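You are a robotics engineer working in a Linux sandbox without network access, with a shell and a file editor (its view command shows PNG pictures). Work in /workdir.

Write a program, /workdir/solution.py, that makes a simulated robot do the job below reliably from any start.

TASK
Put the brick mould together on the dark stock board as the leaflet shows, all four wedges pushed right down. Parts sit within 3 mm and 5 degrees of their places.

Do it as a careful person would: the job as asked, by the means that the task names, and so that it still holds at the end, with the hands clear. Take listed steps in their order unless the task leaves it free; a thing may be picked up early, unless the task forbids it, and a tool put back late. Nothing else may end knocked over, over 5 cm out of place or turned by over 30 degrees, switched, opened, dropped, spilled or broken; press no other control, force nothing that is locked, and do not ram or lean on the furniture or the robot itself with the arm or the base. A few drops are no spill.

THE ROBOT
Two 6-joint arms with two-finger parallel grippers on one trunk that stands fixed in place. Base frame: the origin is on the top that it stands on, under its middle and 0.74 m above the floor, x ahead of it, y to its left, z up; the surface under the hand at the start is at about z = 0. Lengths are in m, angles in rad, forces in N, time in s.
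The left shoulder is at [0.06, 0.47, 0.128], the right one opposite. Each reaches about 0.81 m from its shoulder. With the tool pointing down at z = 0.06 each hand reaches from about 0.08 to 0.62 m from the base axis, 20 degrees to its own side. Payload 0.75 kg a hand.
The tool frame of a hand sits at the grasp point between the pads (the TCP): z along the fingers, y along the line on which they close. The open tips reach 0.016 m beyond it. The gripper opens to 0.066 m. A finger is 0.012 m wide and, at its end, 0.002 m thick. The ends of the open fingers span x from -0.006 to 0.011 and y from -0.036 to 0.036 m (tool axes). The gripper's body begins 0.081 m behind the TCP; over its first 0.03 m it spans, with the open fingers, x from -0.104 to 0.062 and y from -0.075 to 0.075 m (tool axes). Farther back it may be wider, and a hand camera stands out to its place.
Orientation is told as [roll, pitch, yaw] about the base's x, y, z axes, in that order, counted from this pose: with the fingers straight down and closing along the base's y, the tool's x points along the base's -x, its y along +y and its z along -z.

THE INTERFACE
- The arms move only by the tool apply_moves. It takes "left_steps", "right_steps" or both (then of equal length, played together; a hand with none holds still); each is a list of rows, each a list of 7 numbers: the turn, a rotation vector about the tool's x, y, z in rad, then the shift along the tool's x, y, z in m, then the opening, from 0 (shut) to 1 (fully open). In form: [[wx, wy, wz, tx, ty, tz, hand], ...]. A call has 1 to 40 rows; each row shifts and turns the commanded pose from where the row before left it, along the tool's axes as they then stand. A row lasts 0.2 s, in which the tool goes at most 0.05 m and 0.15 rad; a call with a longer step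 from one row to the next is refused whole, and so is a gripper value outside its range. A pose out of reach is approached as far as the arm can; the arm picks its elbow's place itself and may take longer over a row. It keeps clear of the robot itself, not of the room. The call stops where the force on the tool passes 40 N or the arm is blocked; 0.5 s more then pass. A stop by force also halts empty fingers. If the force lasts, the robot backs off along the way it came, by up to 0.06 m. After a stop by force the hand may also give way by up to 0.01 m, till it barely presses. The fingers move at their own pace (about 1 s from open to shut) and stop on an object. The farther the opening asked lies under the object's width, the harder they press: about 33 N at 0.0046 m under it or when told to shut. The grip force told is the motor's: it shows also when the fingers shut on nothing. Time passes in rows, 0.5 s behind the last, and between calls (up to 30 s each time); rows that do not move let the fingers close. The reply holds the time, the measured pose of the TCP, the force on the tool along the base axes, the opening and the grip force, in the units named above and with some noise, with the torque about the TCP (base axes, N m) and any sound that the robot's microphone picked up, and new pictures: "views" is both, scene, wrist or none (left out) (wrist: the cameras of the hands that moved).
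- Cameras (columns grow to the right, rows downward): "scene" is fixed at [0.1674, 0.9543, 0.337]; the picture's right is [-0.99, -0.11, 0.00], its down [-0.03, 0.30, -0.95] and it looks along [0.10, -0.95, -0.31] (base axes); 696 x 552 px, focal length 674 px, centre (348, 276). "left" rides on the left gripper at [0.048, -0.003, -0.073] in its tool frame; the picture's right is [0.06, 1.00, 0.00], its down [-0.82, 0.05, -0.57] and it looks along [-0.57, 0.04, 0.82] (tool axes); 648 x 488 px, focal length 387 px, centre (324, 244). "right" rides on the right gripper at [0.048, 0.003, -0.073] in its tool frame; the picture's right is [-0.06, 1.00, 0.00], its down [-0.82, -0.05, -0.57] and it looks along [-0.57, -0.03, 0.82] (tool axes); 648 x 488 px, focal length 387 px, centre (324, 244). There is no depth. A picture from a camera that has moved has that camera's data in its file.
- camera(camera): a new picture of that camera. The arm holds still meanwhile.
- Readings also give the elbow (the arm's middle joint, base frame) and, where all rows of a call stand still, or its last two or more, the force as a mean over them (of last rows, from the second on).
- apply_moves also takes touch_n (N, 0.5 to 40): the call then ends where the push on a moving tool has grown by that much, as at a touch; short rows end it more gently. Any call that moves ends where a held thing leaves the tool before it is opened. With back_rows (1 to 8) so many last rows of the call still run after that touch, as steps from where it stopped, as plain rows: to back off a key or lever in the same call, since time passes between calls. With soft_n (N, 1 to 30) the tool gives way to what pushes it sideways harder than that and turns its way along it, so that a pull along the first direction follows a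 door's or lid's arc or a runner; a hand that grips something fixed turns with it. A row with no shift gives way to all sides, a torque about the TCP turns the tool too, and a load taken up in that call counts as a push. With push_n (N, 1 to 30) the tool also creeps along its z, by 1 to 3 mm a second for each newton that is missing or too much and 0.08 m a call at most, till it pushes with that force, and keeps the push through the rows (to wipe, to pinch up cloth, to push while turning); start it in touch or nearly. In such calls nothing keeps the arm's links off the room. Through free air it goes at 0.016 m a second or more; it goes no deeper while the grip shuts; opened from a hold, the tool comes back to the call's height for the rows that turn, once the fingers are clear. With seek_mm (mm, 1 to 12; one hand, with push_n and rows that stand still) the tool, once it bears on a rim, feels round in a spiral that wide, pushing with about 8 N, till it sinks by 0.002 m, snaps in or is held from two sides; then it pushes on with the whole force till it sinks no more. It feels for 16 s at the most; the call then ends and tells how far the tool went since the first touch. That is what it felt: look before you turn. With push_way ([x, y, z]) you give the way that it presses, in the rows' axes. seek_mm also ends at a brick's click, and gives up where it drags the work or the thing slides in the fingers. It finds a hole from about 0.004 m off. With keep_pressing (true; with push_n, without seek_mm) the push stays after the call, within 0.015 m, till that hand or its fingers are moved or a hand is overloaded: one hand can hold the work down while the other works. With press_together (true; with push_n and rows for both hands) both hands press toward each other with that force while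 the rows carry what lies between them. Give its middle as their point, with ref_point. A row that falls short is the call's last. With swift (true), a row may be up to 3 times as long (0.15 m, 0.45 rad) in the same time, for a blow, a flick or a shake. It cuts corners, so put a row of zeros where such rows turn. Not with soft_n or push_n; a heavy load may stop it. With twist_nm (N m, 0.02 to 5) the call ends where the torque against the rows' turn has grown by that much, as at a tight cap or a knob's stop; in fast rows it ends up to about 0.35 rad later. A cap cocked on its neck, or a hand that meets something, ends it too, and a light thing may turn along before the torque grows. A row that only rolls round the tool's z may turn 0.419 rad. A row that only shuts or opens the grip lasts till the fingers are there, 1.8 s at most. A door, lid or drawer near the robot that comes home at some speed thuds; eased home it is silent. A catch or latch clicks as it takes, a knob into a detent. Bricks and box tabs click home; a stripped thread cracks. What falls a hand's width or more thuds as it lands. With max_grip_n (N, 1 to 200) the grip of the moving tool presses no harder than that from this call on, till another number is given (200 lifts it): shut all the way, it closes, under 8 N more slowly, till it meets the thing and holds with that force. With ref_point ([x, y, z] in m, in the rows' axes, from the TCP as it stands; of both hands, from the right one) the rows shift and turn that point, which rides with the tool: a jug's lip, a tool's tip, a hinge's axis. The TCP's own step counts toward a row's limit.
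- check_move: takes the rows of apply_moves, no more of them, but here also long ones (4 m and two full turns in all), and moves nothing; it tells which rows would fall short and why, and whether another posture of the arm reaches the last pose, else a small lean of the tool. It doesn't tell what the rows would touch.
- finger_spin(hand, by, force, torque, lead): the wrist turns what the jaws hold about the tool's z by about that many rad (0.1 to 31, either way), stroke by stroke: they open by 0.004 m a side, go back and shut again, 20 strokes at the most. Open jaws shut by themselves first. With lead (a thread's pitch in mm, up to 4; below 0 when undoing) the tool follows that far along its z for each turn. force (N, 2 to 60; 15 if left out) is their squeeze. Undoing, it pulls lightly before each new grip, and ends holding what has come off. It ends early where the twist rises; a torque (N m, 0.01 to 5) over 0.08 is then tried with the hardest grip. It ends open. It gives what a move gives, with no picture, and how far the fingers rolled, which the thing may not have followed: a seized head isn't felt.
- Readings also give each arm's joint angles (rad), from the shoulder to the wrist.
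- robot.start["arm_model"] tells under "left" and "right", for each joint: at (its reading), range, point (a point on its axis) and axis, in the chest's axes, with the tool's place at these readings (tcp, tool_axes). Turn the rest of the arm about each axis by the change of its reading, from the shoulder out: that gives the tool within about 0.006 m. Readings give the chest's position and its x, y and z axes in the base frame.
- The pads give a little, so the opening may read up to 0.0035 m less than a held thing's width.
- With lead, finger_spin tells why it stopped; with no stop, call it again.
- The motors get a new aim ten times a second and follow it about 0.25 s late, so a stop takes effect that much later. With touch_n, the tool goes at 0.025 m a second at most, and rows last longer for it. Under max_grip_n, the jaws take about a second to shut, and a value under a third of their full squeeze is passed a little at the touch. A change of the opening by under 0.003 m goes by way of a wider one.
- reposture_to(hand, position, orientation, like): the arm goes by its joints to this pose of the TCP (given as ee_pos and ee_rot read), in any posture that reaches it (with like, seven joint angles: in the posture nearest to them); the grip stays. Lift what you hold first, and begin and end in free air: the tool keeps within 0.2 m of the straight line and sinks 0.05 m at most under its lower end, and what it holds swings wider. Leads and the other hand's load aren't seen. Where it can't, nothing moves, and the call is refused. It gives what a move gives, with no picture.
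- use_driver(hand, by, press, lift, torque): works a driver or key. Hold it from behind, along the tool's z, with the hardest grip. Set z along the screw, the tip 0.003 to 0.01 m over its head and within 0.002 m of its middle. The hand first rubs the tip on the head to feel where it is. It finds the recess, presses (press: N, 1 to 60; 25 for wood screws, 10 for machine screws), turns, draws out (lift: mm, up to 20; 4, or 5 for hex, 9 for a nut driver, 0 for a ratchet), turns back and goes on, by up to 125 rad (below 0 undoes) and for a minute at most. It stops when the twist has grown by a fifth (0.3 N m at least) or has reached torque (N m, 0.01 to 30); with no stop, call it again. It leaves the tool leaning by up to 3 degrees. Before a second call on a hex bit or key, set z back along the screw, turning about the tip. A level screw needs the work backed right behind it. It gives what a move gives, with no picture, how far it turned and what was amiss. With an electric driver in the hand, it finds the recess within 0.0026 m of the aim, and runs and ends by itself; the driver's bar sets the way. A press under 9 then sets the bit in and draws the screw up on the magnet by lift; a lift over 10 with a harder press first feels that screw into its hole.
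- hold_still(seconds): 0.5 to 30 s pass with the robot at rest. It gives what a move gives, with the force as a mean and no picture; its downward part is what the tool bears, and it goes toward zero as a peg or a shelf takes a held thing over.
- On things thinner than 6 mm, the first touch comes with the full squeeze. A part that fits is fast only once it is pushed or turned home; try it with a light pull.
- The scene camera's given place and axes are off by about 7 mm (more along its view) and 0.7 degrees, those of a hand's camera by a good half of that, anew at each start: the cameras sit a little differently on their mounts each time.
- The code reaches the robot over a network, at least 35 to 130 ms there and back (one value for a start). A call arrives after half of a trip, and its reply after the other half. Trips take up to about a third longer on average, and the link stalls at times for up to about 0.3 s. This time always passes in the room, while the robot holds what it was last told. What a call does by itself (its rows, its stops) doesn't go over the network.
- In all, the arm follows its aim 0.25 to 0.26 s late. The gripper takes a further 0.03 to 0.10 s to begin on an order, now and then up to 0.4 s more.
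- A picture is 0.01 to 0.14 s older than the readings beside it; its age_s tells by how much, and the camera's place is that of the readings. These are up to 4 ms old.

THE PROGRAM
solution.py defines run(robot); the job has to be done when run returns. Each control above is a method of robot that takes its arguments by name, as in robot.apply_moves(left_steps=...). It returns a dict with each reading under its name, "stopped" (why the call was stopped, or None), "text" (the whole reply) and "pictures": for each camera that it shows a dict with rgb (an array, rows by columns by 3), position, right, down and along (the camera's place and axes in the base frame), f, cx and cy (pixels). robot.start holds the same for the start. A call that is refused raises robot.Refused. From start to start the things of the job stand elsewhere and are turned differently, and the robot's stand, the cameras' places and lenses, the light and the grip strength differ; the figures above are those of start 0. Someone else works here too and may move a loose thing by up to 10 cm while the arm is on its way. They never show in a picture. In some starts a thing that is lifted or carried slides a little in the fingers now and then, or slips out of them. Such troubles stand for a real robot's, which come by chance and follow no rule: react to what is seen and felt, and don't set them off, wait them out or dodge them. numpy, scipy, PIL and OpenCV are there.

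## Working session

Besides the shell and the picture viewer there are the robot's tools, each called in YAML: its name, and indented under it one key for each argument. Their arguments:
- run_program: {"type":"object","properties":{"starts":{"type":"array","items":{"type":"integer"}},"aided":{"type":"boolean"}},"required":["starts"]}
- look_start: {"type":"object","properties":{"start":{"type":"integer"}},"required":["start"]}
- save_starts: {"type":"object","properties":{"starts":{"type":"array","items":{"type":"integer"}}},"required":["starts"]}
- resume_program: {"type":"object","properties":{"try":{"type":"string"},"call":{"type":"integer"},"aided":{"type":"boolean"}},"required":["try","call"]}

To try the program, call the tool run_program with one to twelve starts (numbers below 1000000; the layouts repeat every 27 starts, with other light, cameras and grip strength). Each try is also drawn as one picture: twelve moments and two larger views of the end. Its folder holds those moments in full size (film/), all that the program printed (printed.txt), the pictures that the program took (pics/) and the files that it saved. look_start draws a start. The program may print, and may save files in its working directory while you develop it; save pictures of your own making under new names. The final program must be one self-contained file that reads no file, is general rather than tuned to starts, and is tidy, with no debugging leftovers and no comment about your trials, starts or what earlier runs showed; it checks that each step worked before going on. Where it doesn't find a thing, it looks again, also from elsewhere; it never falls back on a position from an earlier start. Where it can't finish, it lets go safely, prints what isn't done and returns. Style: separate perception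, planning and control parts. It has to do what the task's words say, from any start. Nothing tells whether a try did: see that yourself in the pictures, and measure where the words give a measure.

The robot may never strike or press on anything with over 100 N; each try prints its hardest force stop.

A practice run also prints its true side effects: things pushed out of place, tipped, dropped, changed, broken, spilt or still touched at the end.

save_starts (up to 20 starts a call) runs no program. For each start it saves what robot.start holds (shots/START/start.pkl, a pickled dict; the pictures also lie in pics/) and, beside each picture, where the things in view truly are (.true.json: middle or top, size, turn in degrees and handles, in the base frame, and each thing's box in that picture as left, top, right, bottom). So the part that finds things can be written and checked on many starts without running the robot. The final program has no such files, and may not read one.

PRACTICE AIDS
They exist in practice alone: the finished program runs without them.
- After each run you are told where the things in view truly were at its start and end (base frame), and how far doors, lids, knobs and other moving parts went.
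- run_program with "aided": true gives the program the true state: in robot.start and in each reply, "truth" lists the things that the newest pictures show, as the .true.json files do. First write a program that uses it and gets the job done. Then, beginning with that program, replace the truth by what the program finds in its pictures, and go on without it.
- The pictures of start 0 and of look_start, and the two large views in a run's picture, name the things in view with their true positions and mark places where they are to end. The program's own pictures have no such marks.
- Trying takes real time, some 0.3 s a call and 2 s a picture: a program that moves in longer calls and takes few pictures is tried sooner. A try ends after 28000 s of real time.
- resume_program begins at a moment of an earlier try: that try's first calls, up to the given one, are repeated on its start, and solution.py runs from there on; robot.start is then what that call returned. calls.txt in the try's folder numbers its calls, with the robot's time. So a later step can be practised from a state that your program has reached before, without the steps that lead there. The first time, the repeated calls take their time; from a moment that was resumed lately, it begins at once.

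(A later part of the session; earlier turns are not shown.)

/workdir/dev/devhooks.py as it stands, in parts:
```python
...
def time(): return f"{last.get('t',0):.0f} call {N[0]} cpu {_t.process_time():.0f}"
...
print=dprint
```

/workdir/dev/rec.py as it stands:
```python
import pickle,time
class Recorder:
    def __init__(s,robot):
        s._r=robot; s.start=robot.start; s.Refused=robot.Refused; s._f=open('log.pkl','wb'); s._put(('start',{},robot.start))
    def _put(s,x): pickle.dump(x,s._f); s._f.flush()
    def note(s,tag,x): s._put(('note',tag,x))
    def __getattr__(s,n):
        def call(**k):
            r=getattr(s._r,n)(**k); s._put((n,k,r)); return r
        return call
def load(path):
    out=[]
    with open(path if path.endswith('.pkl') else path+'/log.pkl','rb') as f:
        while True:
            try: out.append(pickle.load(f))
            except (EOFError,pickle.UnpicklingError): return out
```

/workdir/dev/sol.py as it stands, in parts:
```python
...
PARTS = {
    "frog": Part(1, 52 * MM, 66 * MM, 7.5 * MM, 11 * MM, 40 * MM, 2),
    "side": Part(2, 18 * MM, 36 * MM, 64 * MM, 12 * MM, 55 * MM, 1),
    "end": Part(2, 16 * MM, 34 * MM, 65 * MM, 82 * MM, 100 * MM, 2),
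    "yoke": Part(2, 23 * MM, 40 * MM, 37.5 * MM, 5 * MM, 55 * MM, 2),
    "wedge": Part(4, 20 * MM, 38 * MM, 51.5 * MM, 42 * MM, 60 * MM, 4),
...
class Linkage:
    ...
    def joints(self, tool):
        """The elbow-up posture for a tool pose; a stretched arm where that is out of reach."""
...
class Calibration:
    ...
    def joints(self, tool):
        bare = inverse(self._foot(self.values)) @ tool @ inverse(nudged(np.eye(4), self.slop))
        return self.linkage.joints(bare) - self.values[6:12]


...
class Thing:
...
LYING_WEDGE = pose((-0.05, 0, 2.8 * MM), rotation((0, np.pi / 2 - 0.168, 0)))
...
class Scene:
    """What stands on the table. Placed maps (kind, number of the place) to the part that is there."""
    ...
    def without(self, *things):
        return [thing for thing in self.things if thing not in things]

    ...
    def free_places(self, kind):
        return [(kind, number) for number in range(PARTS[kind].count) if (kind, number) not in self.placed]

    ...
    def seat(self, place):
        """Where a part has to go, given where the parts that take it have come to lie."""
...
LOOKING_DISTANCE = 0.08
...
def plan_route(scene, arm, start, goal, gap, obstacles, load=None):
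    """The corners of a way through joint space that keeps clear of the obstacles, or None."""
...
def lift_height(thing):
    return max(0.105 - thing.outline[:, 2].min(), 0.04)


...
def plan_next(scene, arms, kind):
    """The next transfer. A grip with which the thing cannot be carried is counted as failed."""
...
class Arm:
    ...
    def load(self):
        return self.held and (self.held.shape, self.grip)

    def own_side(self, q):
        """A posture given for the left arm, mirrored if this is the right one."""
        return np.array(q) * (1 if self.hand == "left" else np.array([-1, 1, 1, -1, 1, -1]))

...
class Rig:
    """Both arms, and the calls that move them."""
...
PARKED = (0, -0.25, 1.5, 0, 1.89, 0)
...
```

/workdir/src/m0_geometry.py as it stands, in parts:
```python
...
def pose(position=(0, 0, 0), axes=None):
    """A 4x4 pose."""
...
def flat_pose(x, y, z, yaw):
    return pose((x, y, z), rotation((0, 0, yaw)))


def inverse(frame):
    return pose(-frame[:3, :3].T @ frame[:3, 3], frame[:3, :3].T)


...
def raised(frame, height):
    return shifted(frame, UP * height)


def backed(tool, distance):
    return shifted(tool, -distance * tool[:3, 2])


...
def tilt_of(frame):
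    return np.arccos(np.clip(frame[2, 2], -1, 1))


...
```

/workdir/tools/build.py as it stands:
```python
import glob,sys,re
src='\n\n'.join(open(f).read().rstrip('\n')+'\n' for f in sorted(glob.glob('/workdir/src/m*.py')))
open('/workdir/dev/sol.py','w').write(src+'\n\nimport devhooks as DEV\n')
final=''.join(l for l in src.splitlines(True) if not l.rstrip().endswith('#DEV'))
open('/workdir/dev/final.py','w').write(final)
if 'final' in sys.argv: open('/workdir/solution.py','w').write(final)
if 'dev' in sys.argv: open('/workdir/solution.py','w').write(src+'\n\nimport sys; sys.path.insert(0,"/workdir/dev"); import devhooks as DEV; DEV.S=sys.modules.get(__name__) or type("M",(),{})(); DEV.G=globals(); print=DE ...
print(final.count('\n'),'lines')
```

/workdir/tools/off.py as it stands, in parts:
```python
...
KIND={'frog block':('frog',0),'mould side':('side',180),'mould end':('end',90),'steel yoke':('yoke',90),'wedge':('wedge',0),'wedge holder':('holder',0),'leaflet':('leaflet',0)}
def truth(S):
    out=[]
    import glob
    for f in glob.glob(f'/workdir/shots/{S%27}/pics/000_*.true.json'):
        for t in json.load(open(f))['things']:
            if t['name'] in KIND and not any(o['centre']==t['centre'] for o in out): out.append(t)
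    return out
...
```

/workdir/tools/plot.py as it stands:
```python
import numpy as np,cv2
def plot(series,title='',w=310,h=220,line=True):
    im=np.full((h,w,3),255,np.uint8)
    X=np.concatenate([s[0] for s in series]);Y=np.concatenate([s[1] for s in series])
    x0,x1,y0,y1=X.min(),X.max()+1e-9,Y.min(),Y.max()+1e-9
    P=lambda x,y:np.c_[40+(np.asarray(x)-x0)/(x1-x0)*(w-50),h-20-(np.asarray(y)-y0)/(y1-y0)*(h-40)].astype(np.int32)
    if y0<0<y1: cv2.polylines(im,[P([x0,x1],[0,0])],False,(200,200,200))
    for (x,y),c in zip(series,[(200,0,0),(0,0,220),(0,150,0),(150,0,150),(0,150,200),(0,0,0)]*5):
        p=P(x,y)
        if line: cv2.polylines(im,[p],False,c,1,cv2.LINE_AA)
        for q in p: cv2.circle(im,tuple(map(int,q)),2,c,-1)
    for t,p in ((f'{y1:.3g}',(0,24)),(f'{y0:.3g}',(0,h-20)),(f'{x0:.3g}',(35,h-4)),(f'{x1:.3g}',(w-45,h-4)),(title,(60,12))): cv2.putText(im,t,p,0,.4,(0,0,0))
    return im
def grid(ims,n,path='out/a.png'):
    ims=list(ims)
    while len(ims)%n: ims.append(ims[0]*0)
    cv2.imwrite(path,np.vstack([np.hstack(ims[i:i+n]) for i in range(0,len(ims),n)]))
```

```bash
cd /workdir && cat src/m3d_find.py src/m3c_fit.py src/m3a_calibration.py; cat dev/devhooks.py; cat tools/off.py 2>/dev/null || cat dev/off.py
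```

```text
CELL = 5 * MM


class Template:
    """Points that show a resting thing's colours from above, and points beside it that do not."""

    def __init__(self, kind, rest, swing, stride=1):
        self.kind, self.rest = kind, rest
        shape, corners = SHAPES[kind], moved(rest, SHAPES[kind].corners)
        reach = np.linalg.norm(corners[:, :2], axis=1).max()
        self.yaws = np.linspace(-swing, swing, int(2 * swing * reach / (1.2 * CELL * stride)) + 1)
        ticks = np.arange(-reach - 4 * CELL * stride, reach + 4 * CELL * stride, CELL * stride)
        spots = np.array([(x, y, 0) for x in ticks - ticks.mean() for y in ticks - ticks.mean()])
        eye = UP * 50
        depth, solid, _ = shape.cast(moved(inverse(rest), eye), (spots - eye) @ rest[:3, :3])
        on = np.isfinite(depth)
        tops = eye + (spots[on] - eye) * depth[on, None]
        colours = np.minimum(shape.colours[solid[on]], YELLOW)
        under = shape.solid_distances(moved(inverse(rest), tops - 13 * MM * UP))
        solid_under = under.min(1) < 0
        self.points = np.vstack([tops - MM * UP, tops[solid_under] - 13 * MM * UP])
        self.colours = np.r_[colours, np.minimum(shape.colours[under.argmin(1)[solid_under]], YELLOW)]
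        gaps, nearest = cKDTree(tops[:, :2]).query(spots[:, :2])
        ring = (gaps > 1.9 * CELL * stride) & (gaps < 3.1 * CELL * stride)
        self.ring = np.c_[spots[ring, :2], tops[nearest[ring], 2] - MM]
        self.ring_colours = colours[nearest[ring]]
        self.core = np.linalg.norm(self.points[:, :2], axis=1) < 1.7 * CELL * stride


class Evidence:
    """For each colour and each cell of a box on the table, how well the views agree on it."""

    def __init__(self, views, low, high, cell=CELL):
        self.low, self.cell, self.values = np.array([*low, 0]), cell, None
        self.size = np.ceil((np.array(high) - self.low) / cell).astype(int) + 1
        points = self.low + np.indices(self.size).reshape(3, -1).T * cell
        self.sightings = {}
        for view in views:
            pixels, depth = view.project(points)
            seen = (depth > 0.04) & view.shows(pixels)
            column, row = ((pixels + 0.5) / 2 * seen[:, None]).astype(np.int32).T
            weights = seen * (0.5 / np.maximum(depth, 0.5)) ** 3
            self.sightings[view] = (row * view.colour_maps.shape[2] + column, weights.astype(np.float32)[:, None])

    def weigh(self, things):
        """Works out the values, leaving aside the colours that these known things account for."""
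        total, count = np.float32(0.3 * np.log(0.1)), np.float32(0.3)
        for view, (pixels, weights) in self.sightings.items():
            shares = view.colour_maps.copy()
            for thing in things:
                outline = view.outline(thing.corners)
                for colour in set(thing.shape.colours) - {VAGUE} if len(outline) else ():
                    cv2.fillConvexPoly(shares[colour], outline // 2, 0)
            logs = np.log(0.04 + 0.71 * shares + 0.25 * (1 - shares[TABLE])).reshape(6, -1).T.copy()
            total, count = total + logs.take(pixels, axis=0) * weights, count + weights
        self.values = np.exp(total / count)
        return self

    def _mean(self, places, points, colours, yaw):
        sample = slice(None, None, len(points) // 150 | 1)
        steps = (points[sample] @ rotation((0, 0, yaw)).T / self.cell).round().astype(int)
        steps[:, 2] = steps[:, 2].clip(0, self.size[2] - 1)
        strides = np.array([self.size[1] * self.size[2], self.size[2], 1]) * 6
        indices = (places @ strides[:2])[:, None] + steps @ strides + colours[sample]
        return self.values.take(indices, mode="clip").mean(1)

    def candidates(self, template, count):
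        """The likeliest poses of a template, each with its score."""
        everywhere = np.indices(self.size[:2]).reshape(2, -1).T
        core = self._mean(everywhere, template.points[template.core], template.colours[template.core], 0)
        places = everywhere[np.argsort(-core)[:1500]]
        scores = np.array([self._mean(places, template.points, template.colours, yaw)
                           - self._mean(places, template.ring, template.ring_colours, yaw)
                           for yaw in template.yaws])
        best, spots, found = scores.max(0), self.low[:2] + places * self.cell, []
        while len(found) < count and best.max() > 0.15:
            k = best.argmax()
            yaw = template.yaws[scores[:, k].argmax()]
            found.append((best[k], flat_pose(*spots[k], 0, yaw) @ template.rest))
            best[np.linalg.norm(spots - spots[k], axis=1) < 0.025] = 0
        return found


UPRIGHT = np.eye(4)
LYING_WEDGE = pose((-0.05, 0, 2.8 * MM), rotation((0, np.pi / 2 - 0.168, 0)))
RESTS = {kind: [UPRIGHT] + [LYING_WEDGE] * (kind == "wedge") for kind in SHAPES}


@functools.cache
def templates(kind):
    if kind in ("board", "leaflet"):
        return [Template(kind, UPRIGHT, 0.35 * (kind == "leaflet"), stride=2)]
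    if kind == "wedge":
        return [Template(kind, UPRIGHT, 0), Template(kind, LYING_WEDGE, np.pi)]
    return [Template(kind, UPRIGHT, np.pi / 2)]


def best_views(views, thing, count):
    """The views that show the most of a thing, the near ones counting for more."""
    def merit(view):
        pixels, depth = view.project(thing.outline)
        return (view.shows(pixels) & (depth > 0.02)).mean() / max(depth.mean(), 0.05)
    return sorted((view for view in views if merit(view) > 0.3), key=merit, reverse=True)[:count]


def settle(views, things, kind, frame):
    """A thing fitted to the pictures from a rough pose, and how well they bear it out."""
    turns = {"side": (0, np.pi), "wedge": (0, np.pi / 4) if tilt_of(frame) < 1 else (0,)}
    results = []
    for turn in turns.get(kind, (0,)):
        thing = Thing(kind, nudged(frame, (0, 0, 0, 0, 0, turn)))
        seeing = best_views(views, thing, 6)
        if seeing:
            fit(seeing, things + [thing], [Unknown(thing, leeway(thing, things))],
                (20, 12, 6, 3) if kind == "leaflet" else (8, 5, 3))
            results.append((support(seeing, things + [thing], thing)[0], thing))
    return max(results, key=lambda result: result[0], default=(0, None))


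def overlaps(thing, things):
    inner = thing.outline + 0.25 * (thing.centre - thing.outline)
    return any((other.shape.solid_distances(moved(inverse(other.pose), inner)).min(1) < 0).mean() > 0.3
               or other.kind == thing.kind and np.linalg.norm(other.centre - thing.centre) < 0.015
               for other in things if (thing.kind, other.kind) != ("wedge", "holder"))


def nearest_rest(thing):
    """The way of resting on the table that is most like the thing's present pose."""
    turned = [rest @ flat_pose(0, 0, 0, k * np.pi / 2) for rest in RESTS[thing.kind]
              for k in range(4 if tilt_of(rest) > 1 else 1)]
    return max(turned, key=lambda rest: rest[2, :3] @ thing.pose[2, :3])


def leeway(thing, things):
    """How a resting thing's pose may be off. Wedges and yokes may lean on their neighbours."""
    leaning = thing.kind in ("wedge", "yoke") and any(
        other.distance(thing.outline) < 3 * MM for other in things if other is not thing)
    askew = np.abs(nearest_rest(thing)[2] - thing.pose[2]) > (0.02, 0.02, 0.02, 2 * MM)
    return TUMBLED if leaning or askew.any() else STANDING


def find(views, evidence, things, kind, count, least):
    """Up to so many more things of a kind that the pictures bear out by at least this share."""
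    evidence.weigh(things)
    options = [option for template in templates(kind) for option in evidence.candidates(template, count + 3)]
    found = []
    for _, frame in sorted(options, key=lambda option: -option[0]):
        if len(found) < count and not overlaps(Thing(kind, frame), things + found):
            share, thing = settle(views, things + found, kind, frame)
            if share < 0.6: print(f"   cand {kind} {share:.2f} {frame[:3, 3].round(3)}")  #DEV
            if share > least and not overlaps(thing, things + found):
                found.append(thing)
    return found
class Thing:
    def __init__(self, kind, frame, shape=None):
        self.kind, self.shape, self.pose = kind, shape or SHAPES[kind], frame

    @property
    def centre(self):
        return moved(self.pose, (self.shape.low + self.shape.high) / 2)

    @property
    def corners(self):
        return moved(self.pose, self.shape.corners)

    @property
    def outline(self):
        return moved(self.pose, self.shape.outline)

    def distance(self, points, far=0.06):
        return self.shape.distance(moved(inverse(self.pose), points), far)


def spreads(shift, turn):
    """Six spreads from millimetres and degrees, each one number or three."""
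    return np.r_[np.broadcast_to(shift, 3) * MM, np.radians(np.broadcast_to(turn, 3))]


STANDING = spreads((15, 15, 0.1), (0.05, 0.05, 15))
TUMBLED = spreads((15, 15, 5), (6, 6, 15))
STEADY_ARM = spreads(0.8, 0.15)


class Unknown:
    """A thing whose pose may differ from the present one by these spreads about a pivot.

    The pivot is the thing's middle with the base's axes or, if the thing is carried by the hand
    whose view is given, the point between the pads with the tool's axes.
    """

    def __init__(self, thing, spread, carrier=None):
        self.thing, self.spread, self.carrier, self.step = thing, spread, carrier, np.zeros(6)
        self.anchor = pose(PAD if carrier else thing.centre)
        self.offset = inverse(self.pivot) @ thing.pose

    @property
    def pivot(self):
        return nudged(self.carrier.tool @ self.anchor if self.carrier else self.anchor, self.step)

    def place(self):
        self.thing.pose = self.pivot @ self.offset


def fit(views, things, unknowns, reaches, landmarks=(), slop=None, calibrate=False):
    """Moves the unknown things, and the cameras by their slop, till the edges match the pictures.

    The search for each edge narrows through the reaches, in pixels. Landmarks stay where they are.
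    """
    calibrations = list(dict.fromkeys(view.calibration for view in views)) if calibrate else []
    blocks = ([(unknown, unknown.step, 0, unknown.spread) for unknown in unknowns]
              + [(view, view.slop, view.slop.copy(), slop) for view in views if slop is not None]
              + [(calibration, calibration.values, 0, calibration.SPREAD) for calibration in calibrations])
    ends = np.cumsum([len(values) for _, values, _, _ in blocks])
    columns = {owner: slice(end - len(values), end) for (owner, values, _, _), end in zip(blocks, ends)}
    wanted = [unknown.thing for unknown in unknowns] + list(landmarks)
    for reach in reaches:
        rows = [fit_rows(Edges(view, things, wanted), things, unknowns, columns, ends[-1], reach)
                for view in views]
        step = robust_step(*(np.concatenate(part) for part in zip(*rows)),
                           np.concatenate([values - mean for _, values, mean, _ in blocks]),
                           np.concatenate([spread for _, _, _, spread in blocks]))
        for owner, values, _, _ in blocks:
            values += step[columns[owner]]
        for moving in (*views, *unknowns):
            moving.place()


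def fit_rows(edges, things, unknowns, columns, width, reach):
    """One view's share of a fit: slopes, misses, weights and the scale of a tolerable miss."""
    view = edges.view
    misses, sure = edges.search(reach)
    gradients = view.gradients(edges.points, edges.normals)
    slopes = np.zeros((len(misses), width))
    by_tool = -levers(view.tool, edges.points, gradients)
    if view in columns:
        slopes[:, columns[view]] = by_tool
    if view.calibration in columns:
        by_value = by_tool @ view.calibration.slopes(view.q)
        by_value[:, -1] = ((edges.pixels - view.centre) * edges.normals).sum(1)
        slopes[:, columns[view.calibration]] = by_value
    for unknown in unknowns:
        own = edges.thing == things.index(unknown.thing)
        slopes[own, columns[unknown]] = levers(unknown.pivot, edges.points[own], gradients[own])
        if unknown.carrier in columns:
            slopes[own, columns[unknown.carrier]] += levers(
                unknown.carrier.tool, edges.points[own], gradients[own])
    scales = np.maximum(np.hypot(0.7, 0.25 * MM * view.focal / edges.depth), reach / 2.5)
    found = sure > 0
    weights = sure * edges.trust(reach) / scales ** 2
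    return slopes[found], misses[found], weights[found], scales[found]


def support(views, things, thing):
    """The share of a thing's edges that the pictures bear out, and how many should be visible."""
    borne = total = 0.0
    for view in views:
        edges = Edges(view, things, [thing])
        misses, sure = edges.search(3)
        near = np.abs(misses) < np.hypot(1.2, 0.5 * MM * view.focal / edges.depth)
        borne += (np.minimum(2 * sure, 1) * near) @ edges.trust(9)
        total += edges.trust(9).sum()
    return borne / (total + 3), total
# ======================================================================================
# Perception: calibration, pictures, fitting solids to edges, finding things
# ======================================================================================


class Calibration:
    """Where a hand and its camera truly are in the posture that the motors report.

    The values are a shift and a turn of the arm's foot, an offset for each joint and a scale of the
    focal length. The slop is what the newest picture showed of the tool's pose beyond them.
    """

    SPREAD = np.r_[[4 * MM] * 3, [0.012] * 3, [0.03] * 6, 0.003]

    def __init__(self, linkage, mount):
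        self.linkage, self.mount = linkage, mount
        self.values = np.zeros(len(self.SPREAD))
        self.slop = np.zeros(6)
        self.colour_cast = np.zeros(2, np.float32)

    def _foot(self, values):
        shoulder = pose(self.linkage.shoulder)
        return nudged(shoulder, values[:6]) @ inverse(shoulder)

    def model(self, q, values):
        return self._foot(values) @ self.linkage.tool(q + values[6:12])

    def slopes(self, q):
        """How the tool moves, in its own axes, with each of the values."""
        tool = self.model(q, self.values)
        return np.array([difference(tool, self.model(q, self.values + change)) / 1e-5
                         for change in np.eye(len(self.values)) * 1e-5]).T

    def tool(self, q):
        return nudged(self.model(q, self.values), self.slop)

    def joints(self, tool):
        bare = inverse(self._foot(self.values)) @ tool @ inverse(nudged(np.eye(4), self.slop))
        return self.linkage.joints(bare) - self.values[6:12]
import numpy as np,cv2,pickle,os,time as _t
from rec import Recorder
np.set_printoptions(precision=3,suppress=True,linewidth=200)
G=None; last={}; N=[0,0]; OUT='.'; DRAW=True
def g():
    if G is not None: return G
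    import sol; return vars(sol)
class Spy(Recorder):
    def __getattr__(s,n):
        f=Recorder.__getattr__(s,n)
        def call(**k):
            r=f(**k); N[0]+=1; last.update({a:b for a,b in r.items() if a!='pictures'})
            if r.get('stopped'): print('   STOP',N[0],r['stopped'])
            return r
        return call
class Replay:
    class Refused(Exception): pass
    def __init__(s,log): s.log=[x for x in log if x[0]!='note']; s.start=s.log[0][2]; s.i=0
    def __getattr__(s,n):
        def call(**k):
            s.i+=1
            if s.i>=len(s.log): raise SystemExit('log ends')
            r=s.log[s.i][2]; N[0]+=1; last.update({a:b for a,b in r.items() if a!='pictures'})
            if r.get('stopped'): print('   STOP',N[0],r['stopped'])
            return r
        return call
def wrap(robot):
    N[:]=0,0; last.clear()
    return robot if isinstance(robot,Replay) else Spy(robot)
def time(): return f"{last.get('t',0):.0f} call {N[0]} cpu {_t.process_time():.0f}"
def force(arm): return np.array(last[arm.hand+'_ft_force'])
def draw(v,things,sc=1,wanted=None):
    im=np.clip(v.rgb[:,:,::-1]*np.where(v.hidden[...,None],.6,1),0,255).astype(np.uint8)
    im=cv2.resize(im,None,fx=sc,fy=sc,interpolation=cv2.INTER_CUBIC if sc>1 else cv2.INTER_AREA).copy()
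    if things:
        e=g()['Edges'](v,things,wanted or things); off,w=e.search(3)
        for u,o,ww in zip(e.pixels,off,w):
            cv2.circle(im,tuple(((u+.5)*sc*4-2).round().astype(int)),3,(0,255,0) if ww>.1 and abs(o)<1.2 else (0,255,255) if ww>.1 else (255,0,255),-1,cv2.LINE_AA,2)
    return im
def surveyed(job,views):
    S=g(); sc=job.scene
    print('survey',time(),{k:sc.missing(k) for k in S['STOCK'] if sc.missing(k)},'leaflet',[t.pose[:2,3] for t in sc.leaflets],'board',sc.board.pose[:2,3])
    print('  ',' '.join(f"{t.kind}({t.centre[0]:.3f},{t.centre[1]:.3f},{t.centre[2]:.3f})" for t in sc.loose))
    if DRAW:
        ims=[draw(v,sc.things,.6) for v in views]; ims+=[ims[0]*0]*(-len(ims)%4)
        cv2.imwrite(f'{OUT}/v{N[0]:03d}_survey.jpg',np.vstack([np.hstack(ims[i:i+4]) for i in range(0,len(ims),4)]))
def saw(job,tag,arm,view,thing,before):
    S=g(); d=S['difference'](before,thing.pose)*1e3; share=S['support']([view],job.scene.things,thing)[0]
    print(f"   {tag} #{N[0]} {share:.2f} moved {d.round(1)} slop {(view.slop*1e3).round(1)}"+(f" grip {(S['difference'](S['inverse'](arm.grip)@S['pose'](S['PAD']),S['inverse'](thing.pose)@view.tool@S['pose'](S['PAD']))*1e3).round(1)}" if tag=='held' else ''))
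    if DRAW:
        im=draw(view,job.scene.things); cv2.putText(im,f'{N[0]} {tag} {thing.kind} {share:.2f}',(5,478),0,.7,(255,255,255),2); cv2.imwrite(f'{OUT}/v{N[0]:03d}_{tag}.jpg',im)
def planned(p):
    S=g(); print(f"{p.thing.kind} {p.arm.hand} from {p.thing.centre.round(3)} to {p.place or p.goal[:3,3]} lean {np.degrees(np.pi-S['tilt_of'](p.grip)):.0f} cost {p.cost:.1f} t {time()}")
def make(name): return object.__new__(g()[name])
def maketuple(name,vals): return g()[name](*vals)
def shape(key): return g()['SHAPES'][key]
def nothing(): return None
class P(pickle.Pickler):
    def reducer_override(s,o):
        S=g(); c=type(o); n=c.__name__
        if isinstance(o,(Spy,Replay)): return nothing,()
        if n=='Shape': return shape,([k for k,v in S['SHAPES'].items() if v is o][0],)
        if S.get(n) is c and n not in ('Rotation',):
            if isinstance(o,tuple): return maketuple,(n,tuple(o))
            return make,(n,),o.__dict__
        return NotImplemented
def checkpoint(job):
    with open(f'{OUT}/ck{N[0]:03d}.pkl','wb') as f: P(f).dump((N[0],job))
def restore(path,robot=None):
    n,job=pickle.load(open(path,'rb')); N[0]=n; job.rig.robot=robot; return job
def run(robot):
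    robot=wrap(robot); S=g()
    if robot.start.get('t',0)>1 and os.path.exists('/workdir/dev/resume.py'):
        ns=dict(S,robot=robot,restore=lambda p:restore('/workdir/runs/'+p,robot),print=print); exec(open('/workdir/dev/resume.py').read(),ns)
    else: S['Job'](robot).run()
    print('end',time())
import builtins
LOUD=False
def dprint(*a):
    s=' '.join(map(str,a))
    if LOUD: builtins.print(s); return
    with open(f'{OUT}/dev.txt','a') as f: f.write(s+'\n')
    if s.startswith(('Not done','Done','Setback')): builtins.print(s,f'[{N[0]}]')
print=dprint
import sys,time,pickle,json; sys.path.insert(0,'/workdir/dev'); sys.path.insert(0,'/workdir/tools')
from sol import *
from rec import load
from plot import grid,plot
np.set_printoptions(precision=3,suppress=True,linewidth=170)
KIND={'frog block':('frog',0),'mould side':('side',180),'mould end':('end',90),'steel yoke':('yoke',90),'wedge':('wedge',0),'wedge holder':('holder',0),'leaflet':('leaflet',0)}
def truth(S):
    out=[]
    import glob
    for f in glob.glob(f'/workdir/shots/{S%27}/pics/000_*.true.json'):
        for t in json.load(open(f))['things']:
            if t['name'] in KIND and not any(o['centre']==t['centre'] for o in out): out.append(t)
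    return out
def survey_log(d,n=7):
    L=load(d); st=L[0][2]; shots={h:[] for h in HANDS}; last=None
    for name,k,r in L[1:]:
        if name=='apply_moves': last=r
        if name=='camera' and not last['stopped']:
            h=k['camera']
            if len(shots[h])<n: shots[h].append((r['pictures'][h],last))
    views=[]; cal={}
    for h in HANDS:
        link=Linkage(st['arm_model'][h],np.array(st['chest position'])); P=[p for p,r in shots[h]]
        nom=read_mount(st,h); c=cal[h]=Calibration(link,find_mount(P,shots[h][0][1][h+'_finger_gap'],nom)); c.colour_cast=colour_cast(P); c.nom=nom
        for p,r in shots[h]:
            v=View(p,c,link.joints(read_tool(r,h)),r[h+'_finger_gap']); v.hand=h; views.append(v)
    return st,cal,views
def draw(v,things,sc=1,wanted=None):
    im=np.clip(v.rgb[:,:,::-1]*np.where(v.hidden[...,None],.6,1),0,255).astype(np.uint8)
    im=cv2.resize(im,None,fx=sc,fy=sc,interpolation=cv2.INTER_CUBIC if sc>1 else cv2.INTER_AREA).copy()
    if things:
        e=Edges(v,things,wanted or things); off,w=e.search(3)
        for u,o,ww in zip(e.pixels,off,w):
            cv2.circle(im,tuple(((u+.5)*sc*4-2).round().astype(int)),3,(0,255,0) if ww>.1 and abs(o)<1 else (0,255,255) if ww>.1 else (255,0,255),-1,cv2.LINE_AA,2)
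    return im
LOGS=[f'/workdir/runs/010_start{s}' for s in (0,2,10,14,16,20,24,7,21,5,3,9)]
def compare(things,S,off=0):
    T=truth(S); out=[]
    for t in T:
        kind,dy=KIND[t['name']]
        if kind=='leaflet': dy=90
        c=[x for x in things if x.kind==kind]
        if not c: out.append(f'{kind}:MISSING'); continue
        x=min(c,key=lambda x:np.linalg.norm(x.centre-t['centre'])); d=(x.centre-t['centre'])*1e3-off
        per={'side':360,'wedge':90}.get(kind,180); e=np.degrees(wrapped(yaw_of(x.pose)-np.radians(t['yaw']+dy),np.radians(per)))
        bad=np.linalg.norm(d)>5 or abs(e)>(8 if kind=='wedge' else 3) or abs(np.degrees(tilt_of(x.pose))-t['tilt'])>5
        if bad: out.append(f"{kind}{t['centre']}:{d.round(0)} {e:.0f}deg tilt {np.degrees(tilt_of(x.pose)):.0f}/{t['tilt']}")
    return out
```

```bash
cd /workdir && cat > tools/t_plan.py <<'EOF'
from off import *
import devhooks; devhooks.LOUD=True
def truth_scene(S):
    st=pickle.load(open(f'/workdir/shots/{S}/start.pkl','rb'))
    class R: start=st
    rig=Rig(R); sc=Scene([a.linkage.shoulder for a in rig.arms]); T=truth(S); sides=[]
    for t in T:
        kind,dy=KIND[t['name']]
        if kind=='leaflet': dy=90
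        M=flat_pose(*t['centre'][:2],t['foot_top_z'][0],np.radians(t['yaw']+dy))
        if t['tilt']>60: M=flat_pose(.297,-.351,0,np.radians(205))@LYING_WEDGE
        (sc.leaflets if kind=='leaflet' else sc.loose).append(Thing(kind,M))
    return rig,sc
BOARD=pickle.load(open('/workdir/out/boards.pkl','rb'))
BOARD[15]=(0.38,BOARD[15][1])
def simulate(rig,sc):
    out=[]
    for a in rig.arms: a.q=a.own_side(PARKED)
    for kind in PARTS:
        n=0
        while sc.free_places(kind):
            n+=1; t0=time.time()
            p=plan_next(sc,rig.arms,kind)
            if not p.arm or n>8:
                out.append(f'{kind}:NONE'); pl=sc.free_places(kind)[0]; th=[t for t in sc.loose if t.kind==kind]
                if th: sc.loose.remove(th[0])
                sc.placed[pl]=Thing(kind,sc.seat(pl)); continue
            a,th=p.arm,p.thing; part=PARTS[th.kind]; a.partner.q=a.partner.own_side(PARKED)
            obs=sc.things+[a.partner.body]
            q1=a.calibration.joints(backed(th.pose@inverse(p.grip),LOOKING_DISTANCE)); r1=plan_route(sc,a,a.q,q1,part.opening,obs)
            a.q=a.calibration.joints(raised(th.pose@inverse(p.grip),lift_height(th)))
            obs=sc.without(th)+[a.partner.body]
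            q2=a.calibration.joints(raised(p.goal@inverse(p.grip),part.hover)); r2=plan_route(sc,a,a.q,q2,part.width,obs,(th.shape,p.grip))
            th.pose=p.goal
            if p.place: sc.loose.remove(th); sc.placed[p.place]=th
            a.q=a.calibration.joints(backed(p.goal@inverse(p.grip),LOOKING_DISTANCE))
            r3=plan_route(sc,a,a.q,a.own_side(PARKED),part.width+.014,sc.things+[a.partner.body])
            dt=time.time()-t0
            out.append(('' if p.place else 'RELAY-')+f"{th.kind[0]}{a.hand[0].upper()}{np.degrees(np.pi-tilt_of(p.grip)):.0f}/{p.cost:.0f}"+''.join(f'!r{i+1}' for i,r in enumerate((r1,r2,r3)) if r is None)+(f'({dt:.0f}s)' if dt>6 else ''))
    return out
if __name__=='__main__':
  for S in map(int,sys.argv[1:]):
    rig,sc=truth_scene(S); sc.board=Thing('board',pose((*BOARD[S],0))); t0=time.time()
    print(S,np.round(BOARD[S],2),' '.join(simulate(rig,sc)),round(time.time()-t0),flush=True)
EOF
export OMP_NUM_THREADS=1 OPENBLAS_NUM_THREADS=1; python3 tools/build.py dev; cd tools; (timeout 560 python3 t_plan.py $(seq 0 13) > ../out/p1.txt 2>&1 &); timeout 560 python3 t_plan.py $(seq 14 26) > ../out/p2.txt 2>&1; sleep 5; cat ../out/p1.txt ../out/p2.txt
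```

```text
1764 lines
0 [ 0.38 -0.03] fR0/1 sL10/1 sR20/2 eR0/1 eL0/1 yL10/1 yR0/2 wR0/1(10s) wL0/1 wR10/1 wL10/1 28
1 [0.33 0.07] fL0/1 sL10/1 sR20/2 eR0/1 eL0/1 yL0/1 yR0/1 wR0/1(11s) wL0/1(7s) wR10/1 wL0/1 30
2 [ 0.33 -0.03] fR25/5 sR10/1 sL10/1 eL0/1 eR0/1 yR10/1 yL10/6 wL0/1(11s) wR0/1(7s) wL10/1 wR10/1 30
3 [0.38 0.07] fL0/1 sL10/1 sR20/2 eL0/1 eR10/1 yL0/1 yR10/2 wL10/1(8s) wL10/1 wR35/3 wR20/3 23
4 [0.38 0.07] fL10/3 sL10/1 sR20/2 eR10/1 eL10/1 yL0/1 yR0/1 wL0/1(9s) wL10/1 wR10/1 wR10/1 25
5 [ 0.33 -0.03] fR10/1 sL10/1 sR10/1 eL0/1 eR10/1 yR0/1 yL20/2 wR10/1(9s) wL10/1 wR0/1 wL0/2 26
6 [ 0.38 -0.03] fR10/1 sL10/1 sR20/2 eR0/1 eL0/1 yR0/1 yL10/1 wR0/1(10s) wL0/1(7s) wR0/1 wL10/1 30
7 [ 0.38 -0.13] fR0/1 sR0/1 sL30/3 eR0/1 eL25/2 yL10/2 yR0/2 wR0/1(10s) wR10/1 wL10/1 wL25/2 26
8 [0.38 0.02] fL10/1 sR10/1 sL20/2 eR0/1 eL0/1 yL0/1 yR0/1 wR0/1(7s) wR20/1 wL25/2 wL25/2 21
9 [ 0.33 -0.03] fR0/1 sR10/1 sL10/1 eL0/1 eR0/1 yR0/1 yL0/1 wL0/1(11s) wR10/1(7s) wL10/1 wR0/1 31
10 [0.38 0.07] RELAY-yL0/0 fL0/1 sL10/1 sR20/2 eL0/1 eR10/1 yL0/1 yR0/1 wL0/1(8s) wR0/1 wL10/1 wR20/2 26
11 [0.38 0.12] fL0/1 sL0/1 sR25/4 eL0/1 eR20/2 yL10/1 yR10/1 wL0/1(9s) wL10/1(6s) wR0/1 wR20/2 26
12 [0.38 0.02] fL10/1 sR10/1 sL20/2 eR0/1 eL0/1 yR0/1 yL0/1 wL0/1(8s) wR0/1 wL10/1 wR10/3 23
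14 [ 0.33 -0.03] fR20/2 sR10/1 sL10/1 eR0/1 eL0/1 yR0/1 yL10/1 wL0/1(10s) wR10/1(6s) wL10/1 wR0/1 28
15 [0.38 0.02] fL10/1 sR10/1 sL20/2 eR0/1 eL0/1 yR0/1 yL0/1 wL0/1(9s) wR0/1 wL10/1 wedge:NONE 23
16 [ 0.38 -0.13] RELAY-wR40/3(11s) RELAY-yR0/0 fR0/1 sR0/1 RELAY-sL0/0 sL30/3 eR0/1 eL25/2 yR0/1 yL20/2 wR0/1(8s) wR10/1 wR25/2 wL25/2 40
17 [ 0.38 -0.03] fR0/1 sL10/1 sR20/2 eR0/1 eL0/1 yR0/1 yL0/1 wR0/1(8s) wL0/1 wL10/1 wedge:NONE 22
18 [ 0.38 -0.08] fR0/1 sR10/1 sL20/2 eR0/1 eL10/1 yR0/1 yL0/1 wL10/1(10s) wR0/1(6s) wR0/1 wL20/1 27
19 [0.38 0.07] fL0/1 sL10/1 sR20/7 eL0/1 eR10/1 yR0/1 yL0/1 wL0/1(11s) wR0/1(7s) wL10/1 wR10/1 31
20 [0.33 0.12] fL0/1 sL0/1 sR25/3 eL10/1 eR10/1 yL0/1 yR0/1 wL0/1(7s) wR10/1 wL10/1 wR60/11 21
21 [ 0.38 -0.13] fR0/1 sR0/1 RELAY-sL0/0 sL30/3 eR20/2 eL25/2 yR0/1 yL20/2 wR0/1(11s) wR10/1(7s) wL10/1 wL25/2 34
22 [0.33 0.07] fL0/1 sL10/1 sR10/2 eR0/1 eL0/1 yR0/1 yL10/2 wR0/1(10s) wL0/1 wL0/1 wR40/3 26
23 [0.38 0.07] fL0/1 sL10/1 sR20/2 eR10/1 eL20/2 yR0/1 yL10/1 wR0/1(11s) wL0/1(6s) wR10/1 wL20/1 29
24 [0.38 0.02] fL10/1 sR10/1 sL20/2 eR0/1 eL0/1 yL0/1 yR0/1 wL0/1(10s) wR0/1 wL10/1 wR20/1 26
25 [ 0.38 -0.03] fR10/1 sL10/1 sR20/2 eL0/1 eR0/1 yL0/1 yR0/1 wL0/1(9s) wR10/1 wR10/1 wL10/1 24
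26 [ 0.38 -0.03] fR10/1 sL10/1 sR20/2 eL0/1 eR0/1 yL0/1 yR0/1 wR0/1(8s) wR10/1 wL10/1 wL35/7 24
```

```bash
cd /workdir/tools && sleep 20; tail -1 ../out/p1.txt; python3 -c "
from off import *
for S in (15,17,16):
    print(S,[(t['name'],t['centre']) for t in truth(S) if 'wedge' in t['name']])
"
```

```text
13 [0.38 0.02] fL10/1 sR10/1 sL20/2 eL0/1 eR0/1 yR0/1 yL0/1 wR0/1(8s) wL10/1 wL10/1 wR10/1 24
15 [('wedge', [0.344, 0.351, 0.031]), ('wedge', [0.331, 0.295, 0.031]), ('wedge', [0.517, -0.384, 0.031]), ('wedge holder', [0.46, -0.305, 0.024]), ('wedge holder', [0.46, 0.345, 0.024])]
17 [('wedge', [0.325, 0.447, 0.031]), ('wedge', [0.379, 0.31, 0.031]), ('wedge', [0.372, -0.367, 0.031]), ('wedge holder', [0.46, -0.355, 0.024]), ('wedge holder', [0.46, 0.295, 0.024])]
16 [('wedge', [0.514, 0.155, 0.031]), ('wedge', [0.54, -0.033, 0.031]), ('wedge', [0.542, -0.427, 0.031]), ('wedge', [0.559, -0.482, 0.031]), ('wedge holder', [0.46, 0.195, 0.024]), ('wedge holder', [0.46, -0.455, 0.024])]
```

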